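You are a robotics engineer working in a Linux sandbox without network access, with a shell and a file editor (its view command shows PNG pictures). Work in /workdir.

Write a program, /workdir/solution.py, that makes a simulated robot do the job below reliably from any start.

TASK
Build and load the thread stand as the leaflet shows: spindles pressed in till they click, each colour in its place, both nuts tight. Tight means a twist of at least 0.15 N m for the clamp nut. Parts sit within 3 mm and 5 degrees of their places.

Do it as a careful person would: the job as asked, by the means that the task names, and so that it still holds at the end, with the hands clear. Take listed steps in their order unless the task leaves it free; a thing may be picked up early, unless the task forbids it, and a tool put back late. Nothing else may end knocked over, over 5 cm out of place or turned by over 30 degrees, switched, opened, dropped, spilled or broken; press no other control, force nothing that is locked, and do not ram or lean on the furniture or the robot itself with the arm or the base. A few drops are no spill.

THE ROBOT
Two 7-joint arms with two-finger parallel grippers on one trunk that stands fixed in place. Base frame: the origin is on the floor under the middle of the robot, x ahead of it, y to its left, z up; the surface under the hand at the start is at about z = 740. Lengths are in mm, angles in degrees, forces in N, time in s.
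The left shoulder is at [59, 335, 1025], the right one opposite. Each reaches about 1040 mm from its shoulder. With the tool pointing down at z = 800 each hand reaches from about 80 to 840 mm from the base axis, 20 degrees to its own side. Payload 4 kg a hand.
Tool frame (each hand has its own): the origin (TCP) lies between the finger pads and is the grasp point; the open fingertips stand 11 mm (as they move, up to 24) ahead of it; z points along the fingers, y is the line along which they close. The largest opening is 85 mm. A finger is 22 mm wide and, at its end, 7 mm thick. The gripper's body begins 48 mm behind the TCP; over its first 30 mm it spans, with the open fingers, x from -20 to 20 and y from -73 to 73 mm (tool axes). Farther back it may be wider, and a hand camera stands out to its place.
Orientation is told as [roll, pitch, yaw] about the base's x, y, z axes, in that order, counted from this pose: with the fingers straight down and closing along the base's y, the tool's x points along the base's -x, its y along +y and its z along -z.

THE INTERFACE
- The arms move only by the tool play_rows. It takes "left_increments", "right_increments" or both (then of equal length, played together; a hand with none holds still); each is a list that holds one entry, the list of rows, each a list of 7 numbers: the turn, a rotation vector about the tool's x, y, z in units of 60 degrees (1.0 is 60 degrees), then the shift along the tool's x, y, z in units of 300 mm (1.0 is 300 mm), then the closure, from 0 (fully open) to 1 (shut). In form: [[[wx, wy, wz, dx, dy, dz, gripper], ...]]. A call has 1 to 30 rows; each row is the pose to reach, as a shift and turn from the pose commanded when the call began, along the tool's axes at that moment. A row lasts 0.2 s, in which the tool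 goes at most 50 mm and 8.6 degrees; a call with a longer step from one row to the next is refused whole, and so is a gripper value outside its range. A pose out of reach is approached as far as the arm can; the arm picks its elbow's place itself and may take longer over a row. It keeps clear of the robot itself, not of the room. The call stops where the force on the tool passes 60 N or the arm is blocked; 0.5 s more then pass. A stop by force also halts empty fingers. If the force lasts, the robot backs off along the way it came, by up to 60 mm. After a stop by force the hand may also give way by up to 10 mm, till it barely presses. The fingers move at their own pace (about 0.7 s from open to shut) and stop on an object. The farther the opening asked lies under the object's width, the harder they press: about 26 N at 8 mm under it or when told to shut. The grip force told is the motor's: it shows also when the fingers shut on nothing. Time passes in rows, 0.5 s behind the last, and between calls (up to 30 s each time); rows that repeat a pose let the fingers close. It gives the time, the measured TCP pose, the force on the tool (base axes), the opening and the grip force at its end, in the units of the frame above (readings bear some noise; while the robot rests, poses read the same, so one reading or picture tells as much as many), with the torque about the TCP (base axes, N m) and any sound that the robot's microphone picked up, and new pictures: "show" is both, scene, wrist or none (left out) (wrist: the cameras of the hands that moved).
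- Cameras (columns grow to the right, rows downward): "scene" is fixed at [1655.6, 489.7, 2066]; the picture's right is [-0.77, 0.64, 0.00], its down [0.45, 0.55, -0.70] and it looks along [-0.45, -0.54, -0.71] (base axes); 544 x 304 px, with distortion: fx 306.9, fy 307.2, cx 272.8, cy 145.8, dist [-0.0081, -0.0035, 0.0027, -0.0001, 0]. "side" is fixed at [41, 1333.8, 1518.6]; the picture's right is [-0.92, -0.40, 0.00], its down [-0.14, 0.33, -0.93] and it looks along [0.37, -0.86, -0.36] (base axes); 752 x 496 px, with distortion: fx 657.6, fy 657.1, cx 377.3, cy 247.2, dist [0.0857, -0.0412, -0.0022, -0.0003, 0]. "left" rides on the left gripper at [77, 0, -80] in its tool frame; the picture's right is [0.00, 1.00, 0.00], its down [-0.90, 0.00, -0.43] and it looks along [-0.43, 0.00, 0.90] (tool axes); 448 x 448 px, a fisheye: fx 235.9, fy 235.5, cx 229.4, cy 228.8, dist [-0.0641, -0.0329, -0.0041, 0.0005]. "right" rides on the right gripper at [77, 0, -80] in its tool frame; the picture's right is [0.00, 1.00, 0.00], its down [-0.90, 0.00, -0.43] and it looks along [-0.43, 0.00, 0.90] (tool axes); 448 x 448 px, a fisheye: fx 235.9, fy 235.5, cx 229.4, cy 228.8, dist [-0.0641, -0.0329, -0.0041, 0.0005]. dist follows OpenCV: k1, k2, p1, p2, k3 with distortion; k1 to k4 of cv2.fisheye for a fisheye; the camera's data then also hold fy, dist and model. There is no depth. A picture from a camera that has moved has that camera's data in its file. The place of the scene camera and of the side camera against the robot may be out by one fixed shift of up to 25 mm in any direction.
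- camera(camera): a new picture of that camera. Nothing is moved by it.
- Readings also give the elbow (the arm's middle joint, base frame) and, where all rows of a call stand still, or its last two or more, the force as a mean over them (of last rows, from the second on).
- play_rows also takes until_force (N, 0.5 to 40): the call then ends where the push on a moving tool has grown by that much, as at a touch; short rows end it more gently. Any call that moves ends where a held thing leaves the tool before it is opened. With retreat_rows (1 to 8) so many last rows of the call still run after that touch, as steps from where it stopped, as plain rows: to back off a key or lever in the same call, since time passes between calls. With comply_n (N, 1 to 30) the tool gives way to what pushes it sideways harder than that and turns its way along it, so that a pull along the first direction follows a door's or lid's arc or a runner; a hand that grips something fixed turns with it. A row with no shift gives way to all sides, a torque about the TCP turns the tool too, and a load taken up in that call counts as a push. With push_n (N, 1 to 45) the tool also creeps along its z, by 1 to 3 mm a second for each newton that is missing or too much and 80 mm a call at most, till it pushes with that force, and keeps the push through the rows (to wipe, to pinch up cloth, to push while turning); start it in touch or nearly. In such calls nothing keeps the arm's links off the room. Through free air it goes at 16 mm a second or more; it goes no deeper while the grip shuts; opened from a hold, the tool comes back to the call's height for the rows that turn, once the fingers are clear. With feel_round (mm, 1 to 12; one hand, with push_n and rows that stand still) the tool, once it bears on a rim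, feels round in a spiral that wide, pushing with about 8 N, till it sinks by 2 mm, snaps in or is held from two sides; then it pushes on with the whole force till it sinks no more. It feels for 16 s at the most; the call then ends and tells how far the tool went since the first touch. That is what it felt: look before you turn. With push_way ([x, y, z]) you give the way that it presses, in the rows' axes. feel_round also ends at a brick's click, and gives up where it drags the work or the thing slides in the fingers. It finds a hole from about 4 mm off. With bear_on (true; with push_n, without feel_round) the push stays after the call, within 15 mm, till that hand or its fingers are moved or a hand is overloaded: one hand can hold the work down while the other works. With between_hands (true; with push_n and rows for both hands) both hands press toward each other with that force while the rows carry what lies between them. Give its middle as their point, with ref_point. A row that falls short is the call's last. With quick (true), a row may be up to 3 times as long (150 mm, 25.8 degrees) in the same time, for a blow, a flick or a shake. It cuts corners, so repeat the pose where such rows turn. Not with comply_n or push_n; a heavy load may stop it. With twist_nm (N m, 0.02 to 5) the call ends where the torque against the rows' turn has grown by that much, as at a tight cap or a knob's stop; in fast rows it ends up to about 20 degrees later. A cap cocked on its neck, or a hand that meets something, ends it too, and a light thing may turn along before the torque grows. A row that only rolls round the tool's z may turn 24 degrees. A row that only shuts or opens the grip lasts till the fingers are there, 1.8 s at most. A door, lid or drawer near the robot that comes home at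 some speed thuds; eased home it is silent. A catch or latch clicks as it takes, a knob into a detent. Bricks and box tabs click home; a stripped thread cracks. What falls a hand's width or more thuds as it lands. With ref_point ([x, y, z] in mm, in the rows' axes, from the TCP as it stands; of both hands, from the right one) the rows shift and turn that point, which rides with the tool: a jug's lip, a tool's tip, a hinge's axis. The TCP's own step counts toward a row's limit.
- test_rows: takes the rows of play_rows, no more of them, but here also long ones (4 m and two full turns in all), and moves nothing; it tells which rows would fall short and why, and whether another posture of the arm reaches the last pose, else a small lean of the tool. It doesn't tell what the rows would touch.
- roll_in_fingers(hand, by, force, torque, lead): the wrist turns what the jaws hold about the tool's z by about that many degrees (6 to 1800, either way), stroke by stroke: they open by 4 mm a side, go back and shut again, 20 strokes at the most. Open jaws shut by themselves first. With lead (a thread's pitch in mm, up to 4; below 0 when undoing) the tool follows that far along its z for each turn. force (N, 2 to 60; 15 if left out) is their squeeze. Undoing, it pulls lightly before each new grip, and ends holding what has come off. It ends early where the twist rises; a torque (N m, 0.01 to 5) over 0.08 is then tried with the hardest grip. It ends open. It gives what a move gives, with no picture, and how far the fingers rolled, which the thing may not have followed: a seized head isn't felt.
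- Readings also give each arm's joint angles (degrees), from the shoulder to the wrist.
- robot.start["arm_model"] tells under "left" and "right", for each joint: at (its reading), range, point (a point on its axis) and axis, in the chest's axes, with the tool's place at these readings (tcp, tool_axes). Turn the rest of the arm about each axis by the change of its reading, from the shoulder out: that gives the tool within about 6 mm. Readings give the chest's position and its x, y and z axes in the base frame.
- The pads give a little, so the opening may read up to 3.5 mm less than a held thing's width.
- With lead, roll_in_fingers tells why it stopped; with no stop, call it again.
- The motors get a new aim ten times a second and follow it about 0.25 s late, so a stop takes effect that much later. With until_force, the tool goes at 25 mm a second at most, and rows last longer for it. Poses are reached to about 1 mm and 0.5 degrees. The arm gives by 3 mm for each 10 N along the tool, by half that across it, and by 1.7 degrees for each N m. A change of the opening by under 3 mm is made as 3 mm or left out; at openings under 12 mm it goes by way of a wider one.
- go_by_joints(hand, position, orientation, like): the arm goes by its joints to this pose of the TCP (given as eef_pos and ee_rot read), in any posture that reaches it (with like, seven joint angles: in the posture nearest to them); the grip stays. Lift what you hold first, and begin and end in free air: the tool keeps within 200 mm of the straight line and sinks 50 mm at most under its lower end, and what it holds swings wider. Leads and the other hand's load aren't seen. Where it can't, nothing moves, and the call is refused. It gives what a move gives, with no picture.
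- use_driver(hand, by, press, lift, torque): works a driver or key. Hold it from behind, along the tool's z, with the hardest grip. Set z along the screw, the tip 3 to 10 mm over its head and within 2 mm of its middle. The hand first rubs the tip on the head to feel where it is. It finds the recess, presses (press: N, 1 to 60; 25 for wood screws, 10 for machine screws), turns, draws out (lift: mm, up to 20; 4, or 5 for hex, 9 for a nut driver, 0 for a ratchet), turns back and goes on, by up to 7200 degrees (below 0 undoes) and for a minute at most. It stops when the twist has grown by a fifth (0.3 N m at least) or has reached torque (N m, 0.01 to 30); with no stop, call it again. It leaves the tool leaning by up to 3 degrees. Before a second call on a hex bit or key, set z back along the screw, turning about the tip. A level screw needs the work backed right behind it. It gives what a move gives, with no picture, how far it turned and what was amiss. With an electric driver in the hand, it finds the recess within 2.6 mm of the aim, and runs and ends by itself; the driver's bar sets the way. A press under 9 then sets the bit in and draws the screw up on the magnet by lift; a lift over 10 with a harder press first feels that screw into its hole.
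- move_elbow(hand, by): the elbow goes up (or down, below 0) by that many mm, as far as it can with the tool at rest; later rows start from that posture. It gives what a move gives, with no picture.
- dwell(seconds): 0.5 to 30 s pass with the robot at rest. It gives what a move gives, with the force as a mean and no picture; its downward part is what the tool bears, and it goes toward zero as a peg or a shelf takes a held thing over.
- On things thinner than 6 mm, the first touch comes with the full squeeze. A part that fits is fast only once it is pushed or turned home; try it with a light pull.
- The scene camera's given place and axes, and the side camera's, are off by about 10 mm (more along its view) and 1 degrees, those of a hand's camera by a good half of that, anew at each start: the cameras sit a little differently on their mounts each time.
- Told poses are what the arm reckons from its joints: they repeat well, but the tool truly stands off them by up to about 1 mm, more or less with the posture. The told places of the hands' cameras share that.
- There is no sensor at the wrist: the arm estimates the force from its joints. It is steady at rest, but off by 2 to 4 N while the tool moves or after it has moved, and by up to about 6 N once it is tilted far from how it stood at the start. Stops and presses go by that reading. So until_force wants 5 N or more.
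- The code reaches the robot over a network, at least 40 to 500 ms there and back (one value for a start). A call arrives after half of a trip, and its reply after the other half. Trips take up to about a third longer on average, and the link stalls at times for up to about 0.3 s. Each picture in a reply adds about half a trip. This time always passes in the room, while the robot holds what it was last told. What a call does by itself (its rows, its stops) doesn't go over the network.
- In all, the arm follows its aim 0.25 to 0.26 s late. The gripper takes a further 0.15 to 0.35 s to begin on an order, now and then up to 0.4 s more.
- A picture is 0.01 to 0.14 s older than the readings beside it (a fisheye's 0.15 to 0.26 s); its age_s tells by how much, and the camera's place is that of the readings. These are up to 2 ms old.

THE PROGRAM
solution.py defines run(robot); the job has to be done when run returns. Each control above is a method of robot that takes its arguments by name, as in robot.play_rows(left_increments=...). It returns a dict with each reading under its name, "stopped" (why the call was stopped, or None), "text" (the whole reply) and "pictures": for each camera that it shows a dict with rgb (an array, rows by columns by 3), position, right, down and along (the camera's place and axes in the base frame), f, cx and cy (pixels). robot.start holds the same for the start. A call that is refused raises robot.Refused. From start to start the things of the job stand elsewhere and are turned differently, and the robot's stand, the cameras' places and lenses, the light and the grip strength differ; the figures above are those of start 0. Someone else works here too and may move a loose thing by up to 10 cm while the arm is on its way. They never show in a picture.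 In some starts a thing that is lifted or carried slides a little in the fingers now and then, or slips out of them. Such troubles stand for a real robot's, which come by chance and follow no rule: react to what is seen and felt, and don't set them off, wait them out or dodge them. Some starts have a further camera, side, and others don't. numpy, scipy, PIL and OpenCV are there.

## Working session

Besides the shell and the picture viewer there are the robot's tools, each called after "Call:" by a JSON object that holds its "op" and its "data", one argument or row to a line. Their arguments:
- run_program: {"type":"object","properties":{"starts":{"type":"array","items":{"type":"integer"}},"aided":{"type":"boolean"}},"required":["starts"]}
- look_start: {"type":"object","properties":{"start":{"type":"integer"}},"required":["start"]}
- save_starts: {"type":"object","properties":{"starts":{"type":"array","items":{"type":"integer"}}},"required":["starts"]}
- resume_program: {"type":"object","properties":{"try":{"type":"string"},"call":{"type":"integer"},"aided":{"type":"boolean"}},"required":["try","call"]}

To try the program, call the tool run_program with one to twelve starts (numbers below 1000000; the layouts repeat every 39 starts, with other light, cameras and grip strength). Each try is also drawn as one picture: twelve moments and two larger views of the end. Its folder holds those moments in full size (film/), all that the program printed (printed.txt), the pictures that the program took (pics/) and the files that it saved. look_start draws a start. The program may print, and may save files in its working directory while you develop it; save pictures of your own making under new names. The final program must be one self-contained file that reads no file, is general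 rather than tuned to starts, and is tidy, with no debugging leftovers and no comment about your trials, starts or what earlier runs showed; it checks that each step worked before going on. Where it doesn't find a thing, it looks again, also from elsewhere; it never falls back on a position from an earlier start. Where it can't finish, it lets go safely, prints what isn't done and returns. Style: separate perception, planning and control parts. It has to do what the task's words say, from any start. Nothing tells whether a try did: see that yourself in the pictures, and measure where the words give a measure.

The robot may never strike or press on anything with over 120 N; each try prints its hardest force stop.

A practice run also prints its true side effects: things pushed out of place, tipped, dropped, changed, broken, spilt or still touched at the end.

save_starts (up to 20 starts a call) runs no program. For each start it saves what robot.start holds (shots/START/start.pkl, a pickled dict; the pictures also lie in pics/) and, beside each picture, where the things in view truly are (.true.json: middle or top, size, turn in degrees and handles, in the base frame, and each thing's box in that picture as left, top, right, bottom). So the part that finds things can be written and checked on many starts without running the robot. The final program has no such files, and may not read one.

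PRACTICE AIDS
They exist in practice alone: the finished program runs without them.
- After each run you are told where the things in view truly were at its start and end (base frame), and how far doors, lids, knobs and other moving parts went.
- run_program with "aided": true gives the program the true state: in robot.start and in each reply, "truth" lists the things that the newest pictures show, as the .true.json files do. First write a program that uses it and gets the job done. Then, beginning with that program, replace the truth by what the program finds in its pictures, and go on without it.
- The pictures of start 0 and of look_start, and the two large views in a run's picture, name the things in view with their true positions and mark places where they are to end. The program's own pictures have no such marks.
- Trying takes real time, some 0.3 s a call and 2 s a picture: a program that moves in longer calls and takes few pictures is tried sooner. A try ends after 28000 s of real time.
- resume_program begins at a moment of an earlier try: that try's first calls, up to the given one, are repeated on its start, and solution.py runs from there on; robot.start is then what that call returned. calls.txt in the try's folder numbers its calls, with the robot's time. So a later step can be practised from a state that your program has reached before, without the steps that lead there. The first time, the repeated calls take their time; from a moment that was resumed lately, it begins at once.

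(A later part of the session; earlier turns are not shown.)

Call:
{"op": "run_program", "data": {
  "starts": [3,5,6,9,12,13,19,20,21,31,33,23],
  "aided": true
}}

```text
start 3: the program ran to its end; ended at 70 s after 43 calls; force stops 0; side effects: none; picture: runs/013_start3/film.png
truly, at the start (base frame, mm): red mini cone middle [397.0, 197.0, 786.0], turned 28.0 degrees; yellow mini cone middle [573.0, 133.0, 786.0], turned -131.0 degrees; blue mini cone middle [310.0, 309.0, 786.0], turned -59.0 degrees; green mini cone middle [560.0, 219.0, 786.0], turned 89.0 degrees; white mini cone middle [468.0, 128.0, 786.0], turned 50.0 degrees; purple mini cone middle [551.0, 332.0, 786.0], turned 163.0 degrees; square post middle [570.0, -295.0, 836.0], turned -90.0 degrees; square post middle [570.0, -375.0, 836.0], turned -90.0 degrees; thread guide bar middle [352.0, -65.0, 766.0], turned -90.0 degrees; spare bobbin middle [480.0, 360.0, 758.0], turned 124.0 degrees; cone spindle middle [388.0, -275.0, 770.0], turned 146.0 degrees; cone spindle middle [467.0, -428.0, 771.0], turned 127.0 degrees; cone spindle middle [571.0, -438.0, 764.0], turned 161.0 degrees; cone spindle middle [640.0, -136.0, 764.0], turned 80.0 degrees; cone spindle middle [286.0, -387.0, 759.0], turned -146.0 degrees; cone spindle middle [398.0, -443.0, 764.0], turned -95.0 degrees
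truly, at the end (base frame, mm): red mini cone middle [397.0, 197.0, 786.0], turned 28.0 degrees; yellow mini cone middle [573.0, 133.0, 786.0], turned -131.0 degrees; blue mini cone middle [310.0, 309.0, 786.0], turned -59.0 degrees; green mini cone middle [560.0, 219.0, 786.0], turned 89.0 degrees; white mini cone middle [468.0, 128.0, 786.0], turned 50.0 degrees; purple mini cone middle [551.0, 332.0, 786.0], turned 163.0 degrees; square post middle [570.0, -295.0, 836.0], turned -90.0 degrees; square post middle [570.0, -375.0, 836.0], turned -90.0 degrees; thread guide bar middle [352.0, -65.0, 766.0], turned -90.0 degrees; spare bobbin middle [480.0, 360.0, 758.0], turned 124.0 degrees; cone spindle middle [388.0, -275.0, 770.0], turned 146.0 degrees; cone spindle middle [467.0, -428.0, 771.0], turned 127.0 degrees; cone spindle middle [571.0, -438.0, 764.0], turned 161.0 degrees; cone spindle middle [640.0, -136.0, 764.0], turned 80.0 degrees; cone spindle middle [286.0, -387.0, 759.0], turned -146.0 degrees; cone spindle middle [398.0, -443.0, 764.0], turned -95.0 degrees

start 5: the program ran to its end; ended at 72 s after 43 calls; force stops 0; side effects: none; picture: runs/013_start5/film.png
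truly, at the start (base frame, mm): red mini cone middle [564.0, 113.0, 786.0], turned -35.0 degrees; yellow mini cone middle [382.0, 79.0, 786.0], turned -160.0 degrees; blue mini cone middle [348.0, 165.0, 786.0], turned 58.0 degrees; green mini cone middle [480.0, 157.0, 786.0], turned -13.0 degrees; white mini cone middle [400.0, 365.0, 759.0], turned -168.0 degrees; purple mini cone middle [586.0, 252.0, 786.0], turned 39.0 degrees; square post middle [570.0, -345.0, 836.0], turned -90.0 degrees; square post middle [570.0, -425.0, 836.0], turned -90.0 degrees; thread guide bar middle [352.0, -115.0, 766.0], turned -90.0 degrees; spare bobbin middle [537.0, 324.0, 751.0], turned 137.0 degrees; cone spindle middle [393.0, -324.0, 770.0], turned 25.0 degrees; cone spindle middle [280.0, -307.0, 758.0], turned -99.0 degrees; cone spindle middle [310.0, -391.0, 764.0], turned -24.0 degrees; cone spindle middle [444.0, -522.0, 764.0], turned 15.0 degrees; cone spindle middle [611.0, -390.0, 764.0], turned -24.0 degrees; cone spindle middle [649.0, -291.0, 764.0], turned -111.0 degrees
truly, at the end (base frame, mm): red mini cone middle [564.0, 113.0, 786.0], turned -35.0 degrees; yellow mini cone middle [382.0, 79.0, 786.0], turned -160.0 degrees; blue mini cone middle [348.0, 165.0, 786.0], turned 58.0 degrees; green mini cone middle [480.0, 157.0, 786.0], turned -13.0 degrees; white mini cone middle [400.0, 365.0, 759.0], turned -168.0 degrees; purple mini cone middle [586.0, 252.0, 786.0], turned 39.0 degrees; square post middle [570.0, -345.0, 836.0], turned -90.0 degrees; square post middle [570.0, -425.0, 836.0], turned -90.0 degrees; thread guide bar middle [352.0, -115.0, 766.0], turned -90.0 degrees; spare bobbin middle [537.0, 324.0, 751.0], turned 137.0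 degrees; cone spindle middle [393.0, -324.0, 770.0], turned 25.0 degrees; cone spindle middle [280.0, -307.0, 758.0], turned -99.0 degrees; cone spindle middle [310.0, -391.0, 764.0], turned -24.0 degrees; cone spindle middle [444.0, -522.0, 764.0], turned 15.0 degrees; cone spindle middle [611.0, -390.0, 764.0], turned -24.0 degrees; cone spindle middle [649.0, -291.0, 764.0], turned -111.0 degrees

start 6: the program ran to its end; ended at 67 s after 42 calls; force stops 0; side effects: none; picture: runs/013_start6/film.png
truly, at the start (base frame, mm): red mini cone middle [476.0, 468.0, 759.0], turned 4.0 degrees; yellow mini cone middle [428.0, 235.0, 786.0], turned 54.0 degrees; blue mini cone middle [556.0, 254.0, 786.0], turned 178.0 degrees; green mini cone middle [306.0, 304.0, 786.0], turned 144.0 degrees; white mini cone middle [569.0, 405.0, 786.0], turned 40.0 degrees; purple mini cone middle [365.0, 474.0, 759.0], turned 12.0 degrees; square post middle [570.0, -245.0, 836.0], turned -90.0 degrees; square post middle [570.0, -325.0, 836.0], turned -90.0 degrees; thread guide bar middle [352.0, -15.0, 766.0], turned -90.0 degrees; spare bobbin middle [378.0, 174.0, 758.0], turned -65.0 degrees; cone spindle middle [351.0, -367.0, 764.0], turned 99.0 degrees; cone spindle middle [413.0, -374.0, 770.0], turned 103.0 degrees; cone spindle middle [473.0, -426.0, 764.0], turned 61.0 degrees; cone spindle middle [350.0, -217.0, 764.0], turned 68.0 degrees; cone spindle middle [639.0, -95.0, 764.0], turned 29.0 degrees; cone spindle middle [595.0, -395.0, 764.0], turned -161.0 degrees
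truly, at the end (base frame, mm): red mini cone middle [476.0, 468.0, 759.0], turned 4.0 degrees; yellow mini cone middle [428.0, 235.0, 786.0], turned 54.0 degrees; blue mini cone middle [556.0, 254.0, 786.0], turned 178.0 degrees; green mini cone middle [306.0, 304.0, 786.0], turned 144.0 degrees; white mini cone middle [569.0, 405.0, 786.0], turned 40.0 degrees; purple mini cone middle [365.0, 474.0, 759.0], turned 12.0 degrees; square post middle [570.0, -245.0, 836.0], turned -90.0 degrees; square post middle [570.0, -325.0, 836.0], turned -90.0 degrees; thread guide bar middle [352.0, -15.0, 766.0], turned -90.0 degrees; spare bobbin middle [378.0, 174.0, 758.0], turned -65.0 degrees; cone spindle middle [351.0, -367.0, 764.0], turned 99.0 degrees; cone spindle middle [413.0, -374.0, 770.0], turned 103.0 degrees; cone spindle middle [473.0, -426.0, 764.0], turned 61.0 degrees; cone spindle middle [350.0, -217.0, 764.0], turned 68.0 degrees; cone spindle middle [639.0, -95.0, 764.0], turned 29.0 degrees; cone spindle middle [595.0, -395.0, 764.0], turned -161.0 degrees

start 9: the program ran to its end; ended at 61 s after 42 calls; force stops 0; side effects: none; picture: runs/013_start9/film.png
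truly, at the start (base frame, mm): red mini cone middle [444.0, 455.0, 786.0], turned 26.0 degrees; yellow mini cone middle [377.0, 343.0, 786.0], turned -26.0 degrees; blue mini cone middle [636.0, 243.0, 786.0], turned -94.0 degrees; green mini cone middle [515.0, 456.0, 786.0], turned -168.0 degrees; white mini cone middle [377.0, 271.0, 786.0], turned 147.0 degrees; purple mini cone middle [577.0, 312.0, 786.0], turned -128.0 degrees; square post middle [620.0, -195.0, 836.0], turned -90.0 degrees; square post middle [620.0, -275.0, 836.0], turned -90.0 degrees; thread guide bar middle [402.0, 35.0, 766.0], turned -90.0 degrees; spare bobbin middle [528.0, 247.0, 758.0], turned 79.0 degrees; cone spindle middle [646.0, -137.0, 764.0], turned -178.0 degrees; cone spindle middle [698.0, -197.0, 764.0], turned -123.0 degrees; cone spindle middle [661.0, -352.0, 764.0], turned 136.0 degrees; cone spindle middle [671.0, -58.0, 764.0], turned -68.0 degrees; cone spindle middle [464.0, -329.0, 771.0], turned 150.0 degrees; cone spindle middle [393.0, -286.0, 764.0], turned -95.0 degrees
truly, at the end (base frame, mm): red mini cone middle [444.0, 455.0, 786.0], turned 26.0 degrees; yellow mini cone middle [377.0, 343.0, 786.0], turned -26.0 degrees; blue mini cone middle [636.0, 243.0, 786.0], turned -94.0 degrees; green mini cone middle [515.0, 456.0, 786.0], turned -168.0 degrees; white mini cone middle [377.0, 271.0, 786.0], turned 147.0 degrees; purple mini cone middle [577.0, 312.0, 786.0], turned -128.0 degrees; square post middle [620.0, -195.0, 836.0], turned -90.0 degrees; square post middle [620.0, -275.0, 836.0], turned -90.0 degrees; thread guide bar middle [402.0, 35.0, 766.0], turned -90.0 degrees; spare bobbin middle [528.0, 247.0, 758.0], turned 79.0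 degrees; cone spindle middle [646.0, -137.0, 764.0], turned -178.0 degrees; cone spindle middle [698.0, -197.0, 764.0], turned -123.0 degrees; cone spindle middle [661.0, -352.0, 764.0], turned 136.0 degrees; cone spindle middle [671.0, -58.0, 764.0], turned -68.0 degrees; cone spindle middle [464.0, -329.0, 771.0], turned 150.0 degrees; cone spindle middle [393.0, -286.0, 764.0], turned -95.0 degrees

start 12: the program ran to its end; ended at 73 s after 42 calls; force stops 0; side effects: none; picture: runs/013_start12/film.png
truly, at the start (base frame, mm): red mini cone middle [428.0, 270.0, 786.0], turned -17.0 degrees; yellow mini cone middle [639.0, -110.0, 786.0], turned -61.0 degrees; blue mini cone middle [549.0, 168.0, 786.0], turned -13.0 degrees; green mini cone middle [402.0, 195.0, 786.0], turned 47.0 degrees; white mini cone middle [322.0, 230.0, 786.0], turned 37.0 degrees; purple mini cone middle [355.0, 318.0, 786.0], turned 54.0 degrees; square post middle [570.0, -245.0, 836.0], turned -90.0 degrees; square post middle [570.0, -325.0, 836.0], turned -90.0 degrees; thread guide bar middle [352.0, -15.0, 766.0], turned -90.0 degrees; spare bobbin middle [397.0, 428.0, 750.0], turned -179.0 degrees; cone spindle middle [663.0, -329.0, 764.0], turned 106.0 degrees; cone spindle middle [351.0, -317.0, 764.0], turned -121.0 degrees; cone spindle middle [488.0, -378.0, 771.0], turned 176.0 degrees; cone spindle middle [279.0, -272.0, 759.0], turned -40.0 degrees; cone spindle middle [458.0, -431.0, 764.0], turned -103.0 degrees; cone spindle middle [595.0, -398.0, 764.0], turned 84.0 degrees
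truly, at the end (base frame, mm): red mini cone middle [428.0, 270.0, 786.0], turned -17.0 degrees; yellow mini cone middle [639.0, -110.0, 786.0], turned -61.0 degrees; blue mini cone middle [549.0, 168.0, 786.0], turned -13.0 degrees; green mini cone middle [402.0, 195.0, 786.0], turned 47.0 degrees; white mini cone middle [322.0, 230.0, 786.0], turned 37.0 degrees; purple mini cone middle [355.0, 318.0, 786.0], turned 54.0 degrees; square post middle [570.0, -245.0, 836.0], turned -90.0 degrees; square post middle [570.0, -325.0, 836.0], turned -90.0 degrees; thread guide bar middle [352.0, -15.0, 766.0], turned -90.0 degrees; spare bobbin middle [397.0, 428.0, 750.0], turned -179.0 degrees; cone spindle middle [663.0, -329.0, 764.0], turned 106.0 degrees; cone spindle middle [351.0, -317.0, 764.0], turned -121.0 degrees; cone spindle middle [488.0, -378.0, 771.0], turned 176.0 degrees; cone spindle middle [279.0, -272.0, 759.0], turned -40.0 degrees; cone spindle middle [458.0, -431.0, 764.0], turned -103.0 degrees; cone spindle middle [595.0, -398.0, 764.0], turned 84.0 degrees

start 13: the program ran to its end; ended at 67 s after 43 calls; force stops 0; side effects: none; picture: runs/013_start13/film.png
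truly, at the start (base frame, mm): red mini cone middle [471.0, 358.0, 786.0], turned -13.0 degrees; yellow mini cone middle [490.0, 283.0, 786.0], turned 18.0 degrees; blue mini cone middle [620.0, 365.0, 786.0], turned 38.0 degrees; green mini cone middle [433.0, 432.0, 786.0], turned -125.0 degrees; white mini cone middle [432.0, 510.0, 786.0], turned 121.0 degrees; purple mini cone middle [360.0, 394.0, 786.0], turned -134.0 degrees; square post middle [620.0, -145.0, 836.0], turned -90.0 degrees; square post middle [620.0, -225.0, 836.0], turned -90.0 degrees; thread guide bar middle [402.0, 85.0, 766.0], turned -90.0 degrees; spare bobbin middle [511.0, 525.0, 751.0], turned 134.0 degrees; cone spindle middle [698.0, -116.0, 764.0], turned -149.0 degrees; cone spindle middle [676.0, -259.0, 764.0], turned 147.0 degrees; cone spindle middle [447.0, -195.0, 771.0], turned 34.0 degrees; cone spindle middle [572.0, -151.0, 771.0], turned -132.0 degrees; cone spindle middle [686.0, 31.0, 764.0], turned -161.0 degrees; cone spindle middle [365.0, -187.0, 764.0], turned -132.0 degrees
truly, at the end (base frame, mm): red mini cone middle [471.0, 358.0, 786.0], turned -13.0 degrees; yellow mini cone middle [490.0, 283.0, 786.0], turned 18.0 degrees; blue mini cone middle [620.0, 365.0, 786.0], turned 38.0 degrees; green mini cone middle [433.0, 432.0, 786.0], turned -125.0 degrees; white mini cone middle [432.0, 510.0, 786.0], turned 121.0 degrees; purple mini cone middle [360.0, 394.0, 786.0], turned -134.0 degrees; square post middle [620.0, -145.0, 836.0], turned -90.0 degrees; square post middle [620.0, -225.0, 836.0], turned -90.0 degrees; thread guide bar middle [402.0, 85.0, 766.0], turned -90.0 degrees; spare bobbin middle [511.0, 525.0, 751.0], turned 134.0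 degrees; cone spindle middle [698.0, -116.0, 764.0], turned -149.0 degrees; cone spindle middle [676.0, -259.0, 764.0], turned 147.0 degrees; cone spindle middle [447.0, -195.0, 771.0], turned 34.0 degrees; cone spindle middle [572.0, -151.0, 771.0], turned -132.0 degrees; cone spindle middle [686.0, 31.0, 764.0], turned -161.0 degrees; cone spindle middle [365.0, -187.0, 764.0], turned -132.0 degrees

start 19: the program ran to its end; ended at 74 s after 43 calls; force stops 0; side effects: none; picture: runs/013_start19/film.png
truly, at the start (base frame, mm): red mini cone middle [426.0, 221.0, 786.0], turned 11.0 degrees; yellow mini cone middle [593.0, 138.0, 786.0], turned 81.0 degrees; blue mini cone middle [593.0, 286.0, 786.0], turned 37.0 degrees; green mini cone middle [480.0, 377.0, 759.0], turned 176.0 degrees; white mini cone middle [481.0, 82.0, 786.0], turned 12.0 degrees; purple mini cone middle [353.0, 380.0, 759.0], turned -3.0 degrees; square post middle [570.0, -345.0, 836.0], turned -90.0 degrees; square post middle [570.0, -425.0, 836.0], turned -90.0 degrees; thread guide bar middle [352.0, -115.0, 766.0], turned -90.0 degrees; spare bobbin middle [319.0, 210.0, 758.0], turned 115.0 degrees; cone spindle middle [363.0, -467.0, 764.0], turned -168.0 degrees; cone spindle middle [657.0, -454.0, 764.0], turned 59.0 degrees; cone spindle middle [654.0, -358.0, 764.0], turned 108.0 degrees; cone spindle middle [560.0, -525.0, 764.0], turned -81.0 degrees; cone spindle middle [629.0, -289.0, 764.0], turned 133.0 degrees; cone spindle middle [313.0, -361.0, 764.0], turned -125.0 degrees
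truly, at the end (base frame, mm): red mini cone middle [426.0, 221.0, 786.0], turned 11.0 degrees; yellow mini cone middle [593.0, 138.0, 786.0], turned 81.0 degrees; blue mini cone middle [593.0, 286.0, 786.0], turned 37.0 degrees; green mini cone middle [480.0, 377.0, 759.0], turned 176.0 degrees; white mini cone middle [481.0, 82.0, 786.0], turned 12.0 degrees; purple mini cone middle [353.0, 380.0, 759.0], turned -3.0 degrees; square post middle [570.0, -345.0, 836.0], turned -90.0 degrees; square post middle [570.0, -425.0, 836.0], turned -90.0 degrees; thread guide bar middle [352.0, -115.0, 766.0], turned -90.0 degrees; spare bobbin middle [319.0, 210.0, 758.0], turned 115.0 degrees; cone spindle middle [363.0, -467.0, 764.0], turned -168.0 degrees; cone spindle middle [657.0, -454.0, 764.0], turned 59.0 degrees; cone spindle middle [654.0, -358.0, 764.0], turned 108.0 degrees; cone spindle middle [560.0, -525.0, 764.0], turned -81.0 degrees; cone spindle middle [629.0, -289.0, 764.0], turned 133.0 degrees; cone spindle middle [313.0, -361.0, 764.0], turned -125.0 degrees

start 20: the program ran to its end; ended at 67 s after 43 calls; force stops 0; side effects: none; picture: runs/013_start20/film.png
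truly, at the start (base frame, mm): red mini cone middle [463.0, 444.0, 786.0], turned 25.0 degrees; yellow mini cone middle [641.0, 223.0, 786.0], turned 157.0 degrees; blue mini cone middle [377.0, 357.0, 786.0], turned 23.0 degrees; green mini cone middle [572.0, 521.0, 759.0], turned 5.0 degrees; white mini cone middle [641.0, 378.0, 786.0], turned -116.0 degrees; purple mini cone middle [568.0, 292.0, 786.0], turned 37.0 degrees; square post middle [620.0, -195.0, 836.0], turned -90.0 degrees; square post middle [620.0, -275.0, 836.0], turned -90.0 degrees; thread guide bar middle [402.0, 35.0, 766.0], turned -90.0 degrees; spare bobbin middle [389.0, 237.0, 758.0], turned -134.0 degrees; cone spindle middle [475.0, -165.0, 784.0], turned -90.0 degrees; cone spindle middle [418.0, -291.0, 764.0], turned -119.0 degrees; cone spindle middle [587.0, -150.0, 764.0], turned 5.0 degrees; cone spindle middle [567.0, -297.0, 771.0], turned -133.0 degrees; cone spindle middle [678.0, -208.0, 764.0], turned 4.0 degrees; cone spindle middle [692.0, -328.0, 764.0], turned 31.0 degrees
truly, at the end (base frame, mm): red mini cone middle [463.0, 444.0, 786.0], turned 25.0 degrees; yellow mini cone middle [641.0, 223.0, 786.0], turned 157.0 degrees; blue mini cone middle [377.0, 357.0, 786.0], turned 23.0 degrees; green mini cone middle [572.0, 521.0, 759.0], turned 5.0 degrees; white mini cone middle [641.0, 378.0, 786.0], turned -116.0 degrees; purple mini cone middle [568.0, 292.0, 786.0], turned 37.0 degrees; square post middle [620.0, -195.0, 836.0], turned -90.0 degrees; square post middle [620.0, -275.0, 836.0], turned -90.0 degrees; thread guide bar middle [402.0, 35.0, 766.0], turned -90.0 degrees; spare bobbin middle [389.0, 237.0, 758.0], turned -134.0 degrees; cone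 spindle middle [475.0, -165.0, 784.0], turned -90.0 degrees; cone spindle middle [418.0, -291.0, 764.0], turned -119.0 degrees; cone spindle middle [587.0, -150.0, 764.0], turned 5.0 degrees; cone spindle middle [567.0, -297.0, 771.0], turned -133.0 degrees; cone spindle middle [678.0, -208.0, 764.0], turned 4.0 degrees; cone spindle middle [692.0, -328.0, 764.0], turned 31.0 degrees

start 21: the program ran to its end; ended at 71 s after 42 calls; force stops 0; side effects: none; picture: runs/013_start21/film.png
truly, at the start (base frame, mm): red mini cone middle [591.0, 358.0, 786.0], turned -96.0 degrees; yellow mini cone middle [451.0, 321.0, 786.0], turned -160.0 degrees; blue mini cone middle [672.0, 402.0, 786.0], turned 81.0 degrees; green mini cone middle [631.0, 197.0, 786.0], turned 95.0 degrees; white mini cone middle [518.0, 411.0, 786.0], turned -83.0 degrees; purple mini cone middle [696.0, 237.0, 786.0], turned 103.0 degrees; square post middle [670.0, -245.0, 836.0], turned -90.0 degrees; square post middle [670.0, -325.0, 836.0], turned -90.0 degrees; thread guide bar middle [452.0, -15.0, 766.0], turned -90.0 degrees; spare bobbin middle [543.0, 246.0, 758.0], turned 173.0 degrees; cone spindle middle [630.0, -407.0, 764.0], turned 160.0 degrees; cone spindle middle [713.0, -411.0, 764.0], turned 113.0 degrees; cone spindle middle [744.0, -237.0, 764.0], turned -71.0 degrees; cone spindle middle [760.0, -328.0, 764.0], turned 137.0 degrees; cone spindle middle [383.0, -264.0, 765.0], turned 73.0 degrees; cone spindle middle [712.0, -136.0, 764.0], turned -13.0 degrees
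truly, at the end (base frame, mm): red mini cone middle [591.0, 358.0, 786.0], turned -96.0 degrees; yellow mini cone middle [451.0, 321.0, 786.0], turned -160.0 degrees; blue mini cone middle [672.0, 402.0, 786.0], turned 81.0 degrees; green mini cone middle [631.0, 197.0, 786.0], turned 95.0 degrees; white mini cone middle [518.0, 411.0, 786.0], turned -83.0 degrees; purple mini cone middle [696.0, 237.0, 786.0], turned 103.0 degrees; square post middle [670.0, -245.0, 836.0], turned -90.0 degrees; square post middle [670.0, -325.0, 836.0], turned -90.0 degrees; thread guide bar middle [452.0, -15.0, 766.0], turned -90.0 degrees; spare bobbin middle [543.0, 246.0, 758.0], turned 173.0 degrees; cone spindle middle [630.0, -407.0, 764.0], turned 160.0 degrees; cone spindle middle [713.0, -411.0, 764.0], turned 113.0 degrees; cone spindle middle [744.0, -237.0, 764.0], turned -71.0 degrees; cone spindle middle [760.0, -328.0, 764.0], turned 137.0 degrees; cone spindle middle [383.0, -264.0, 765.0], turned 73.0 degrees; cone spindle middle [712.0, -136.0, 764.0], turned -13.0 degrees

start 31: the program ran to its end; ended at 76 s after 44 calls; force stops 0; side effects: none; picture: runs/013_start31/film.png
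truly, at the start (base frame, mm): red mini cone middle [684.0, 121.0, 786.0], turned 170.0 degrees; yellow mini cone middle [480.0, 204.0, 786.0], turned -23.0 degrees; blue mini cone middle [484.0, 428.0, 759.0], turned 160.0 degrees; green mini cone middle [447.0, 271.0, 786.0], turned -179.0 degrees; white mini cone middle [588.0, 317.0, 786.0], turned -30.0 degrees; purple mini cone middle [557.0, 204.0, 786.0], turned -22.0 degrees; square post middle [670.0, -295.0, 836.0], turned -90.0 degrees; square post middle [670.0, -375.0, 836.0], turned -90.0 degrees; thread guide bar middle [452.0, -65.0, 766.0], turned -90.0 degrees; spare bobbin middle [649.0, 192.0, 758.0], turned -25.0 degrees; cone spindle middle [727.0, -274.0, 764.0], turned 35.0 degrees; cone spindle middle [732.0, -152.0, 764.0], turned 5.0 degrees; cone spindle middle [460.0, -309.0, 764.0], turned 53.0 degrees; cone spindle middle [480.0, -467.0, 764.0], turned -96.0 degrees; cone spindle middle [768.0, -344.0, 764.0], turned 125.0 degrees; cone spindle middle [708.0, -434.0, 764.0], turned -171.0 degrees
truly, at the end (base frame, mm): red mini cone middle [684.0, 121.0, 786.0], turned 170.0 degrees; yellow mini cone middle [480.0, 204.0, 786.0], turned -23.0 degrees; blue mini cone middle [484.0, 428.0, 759.0], turned 160.0 degrees; green mini cone middle [447.0, 271.0, 786.0], turned -179.0 degrees; white mini cone middle [588.0, 317.0, 786.0], turned -30.0 degrees; purple mini cone middle [557.0, 204.0, 786.0], turned -22.0 degrees; square post middle [670.0, -295.0, 836.0], turned -90.0 degrees; square post middle [670.0, -375.0, 836.0], turned -90.0 degrees; thread guide bar middle [452.0, -65.0, 766.0], turned -90.0 degrees; spare bobbin middle [649.0, 192.0, 758.0], turned -25.0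 degrees; cone spindle middle [727.0, -274.0, 764.0], turned 35.0 degrees; cone spindle middle [732.0, -152.0, 764.0], turned 5.0 degrees; cone spindle middle [460.0, -309.0, 764.0], turned 53.0 degrees; cone spindle middle [480.0, -467.0, 764.0], turned -96.0 degrees; cone spindle middle [768.0, -344.0, 764.0], turned 125.0 degrees; cone spindle middle [708.0, -434.0, 764.0], turned -171.0 degrees

start 33: the program ran to its end; ended at 63 s after 42 calls; force stops 0; side effects: none; picture: runs/013_start33/film.png
truly, at the start (base frame, mm): red mini cone middle [550.0, 384.0, 786.0], turned 83.0 degrees; yellow mini cone middle [490.0, 204.0, 786.0], turned -146.0 degrees; blue mini cone middle [678.0, 164.0, 786.0], turned -92.0 degrees; green mini cone middle [650.0, 284.0, 786.0], turned -29.0 degrees; white mini cone middle [647.0, 472.0, 759.0], turned 178.0 degrees; purple mini cone middle [456.0, 284.0, 786.0], turned 1.0 degrees; square post middle [670.0, -245.0, 836.0], turned -90.0 degrees; square post middle [670.0, -325.0, 836.0], turned -90.0 degrees; thread guide bar middle [452.0, -15.0, 766.0], turned -90.0 degrees; spare bobbin middle [510.0, 280.0, 758.0], turned 67.0 degrees; cone spindle middle [712.0, -191.0, 764.0], turned -169.0 degrees; cone spindle middle [447.0, -403.0, 764.0], turned -62.0 degrees; cone spindle middle [485.0, -239.0, 770.0], turned 96.0 degrees; cone spindle middle [631.0, -241.0, 764.0], turned 175.0 degrees; cone spindle middle [734.0, -258.0, 764.0], turned 21.0 degrees; cone spindle middle [737.0, -347.0, 764.0], turned 16.0 degrees
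truly, at the end (base frame, mm): red mini cone middle [550.0, 384.0, 786.0], turned 83.0 degrees; yellow mini cone middle [490.0, 204.0, 786.0], turned -146.0 degrees; blue mini cone middle [678.0, 164.0, 786.0], turned -92.0 degrees; green mini cone middle [650.0, 284.0, 786.0], turned -29.0 degrees; white mini cone middle [647.0, 472.0, 759.0], turned 178.0 degrees; purple mini cone middle [456.0, 284.0, 786.0], turned 1.0 degrees; square post middle [670.0, -245.0, 836.0], turned -90.0 degrees; square post middle [670.0, -325.0, 836.0], turned -90.0 degrees; thread guide bar middle [452.0, -15.0, 766.0], turned -90.0 degrees; spare bobbin middle [510.0, 280.0, 758.0], turned 67.0 degrees; cone spindle middle [712.0, -191.0, 764.0], turned -169.0 degrees; cone spindle middle [447.0, -403.0, 764.0], turned -62.0 degrees; cone spindle middle [485.0, -239.0, 770.0], turned 96.0 degrees; cone spindle middle [631.0, -241.0, 764.0], turned 175.0 degrees; cone spindle middle [734.0, -258.0, 764.0], turned 21.0 degrees; cone spindle middle [737.0, -347.0, 764.0], turned 16.0 degrees

start 23: the program ran to its end; ended at 65 s after 42 calls; force stops 0; side effects: none; picture: runs/013_start23/film.png
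truly, at the start (base frame, mm): red mini cone middle [460.0, 245.0, 786.0], turned 34.0 degrees; yellow mini cone middle [709.0, 273.0, 786.0], turned 5.0 degrees; blue mini cone middle [633.0, 173.0, 786.0], turned -29.0 degrees; green mini cone middle [470.0, 102.0, 786.0], turned 117.0 degrees; white mini cone middle [571.0, 364.0, 759.0], turned 2.0 degrees; purple mini cone middle [708.0, 69.0, 786.0], turned -79.0 degrees; square post middle [720.0, -345.0, 836.0], turned -90.0 degrees; square post middle [720.0, -425.0, 836.0], turned -90.0 degrees; thread guide bar middle [502.0, -115.0, 766.0], turned -90.0 degrees; spare bobbin middle [507.0, 163.0, 758.0], turned 54.0 degrees; cone spindle middle [775.0, -350.0, 764.0], turned 67.0 degrees; cone spindle middle [492.0, -472.0, 764.0], turned 3.0 degrees; cone spindle middle [439.0, -371.0, 758.0], turned 57.0 degrees; cone spindle middle [590.0, -525.0, 764.0], turned -100.0 degrees; cone spindle middle [513.0, -522.0, 764.0], turned 78.0 degrees; cone spindle middle [773.0, -509.0, 764.0], turned -5.0 degrees
truly, at the end (base frame, mm): red mini cone middle [460.0, 245.0, 786.0], turned 34.0 degrees; yellow mini cone middle [709.0, 273.0, 786.0], turned 5.0 degrees; blue mini cone middle [633.0, 173.0, 786.0], turned -29.0 degrees; green mini cone middle [470.0, 102.0, 786.0], turned 117.0 degrees; white mini cone middle [571.0, 364.0, 759.0], turned 2.0 degrees; purple mini cone middle [708.0, 69.0, 786.0], turned -79.0 degrees; square post middle [720.0, -345.0, 836.0], turned -90.0 degrees; square post middle [720.0, -425.0, 836.0], turned -90.0 degrees; thread guide bar middle [502.0, -115.0, 766.0], turned -90.0 degrees; spare bobbin middle [507.0, 163.0, 758.0], turned 54.0 degrees; cone spindle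 middle [775.0, -350.0, 764.0], turned 67.0 degrees; cone spindle middle [492.0, -472.0, 764.0], turned 3.0 degrees; cone spindle middle [439.0, -371.0, 758.0], turned 57.0 degrees; cone spindle middle [590.0, -525.0, 764.0], turned -100.0 degrees; cone spindle middle [513.0, -522.0, 764.0], turned 78.0 degrees; cone spindle middle [773.0, -509.0, 764.0], turned -5.0 degrees
```

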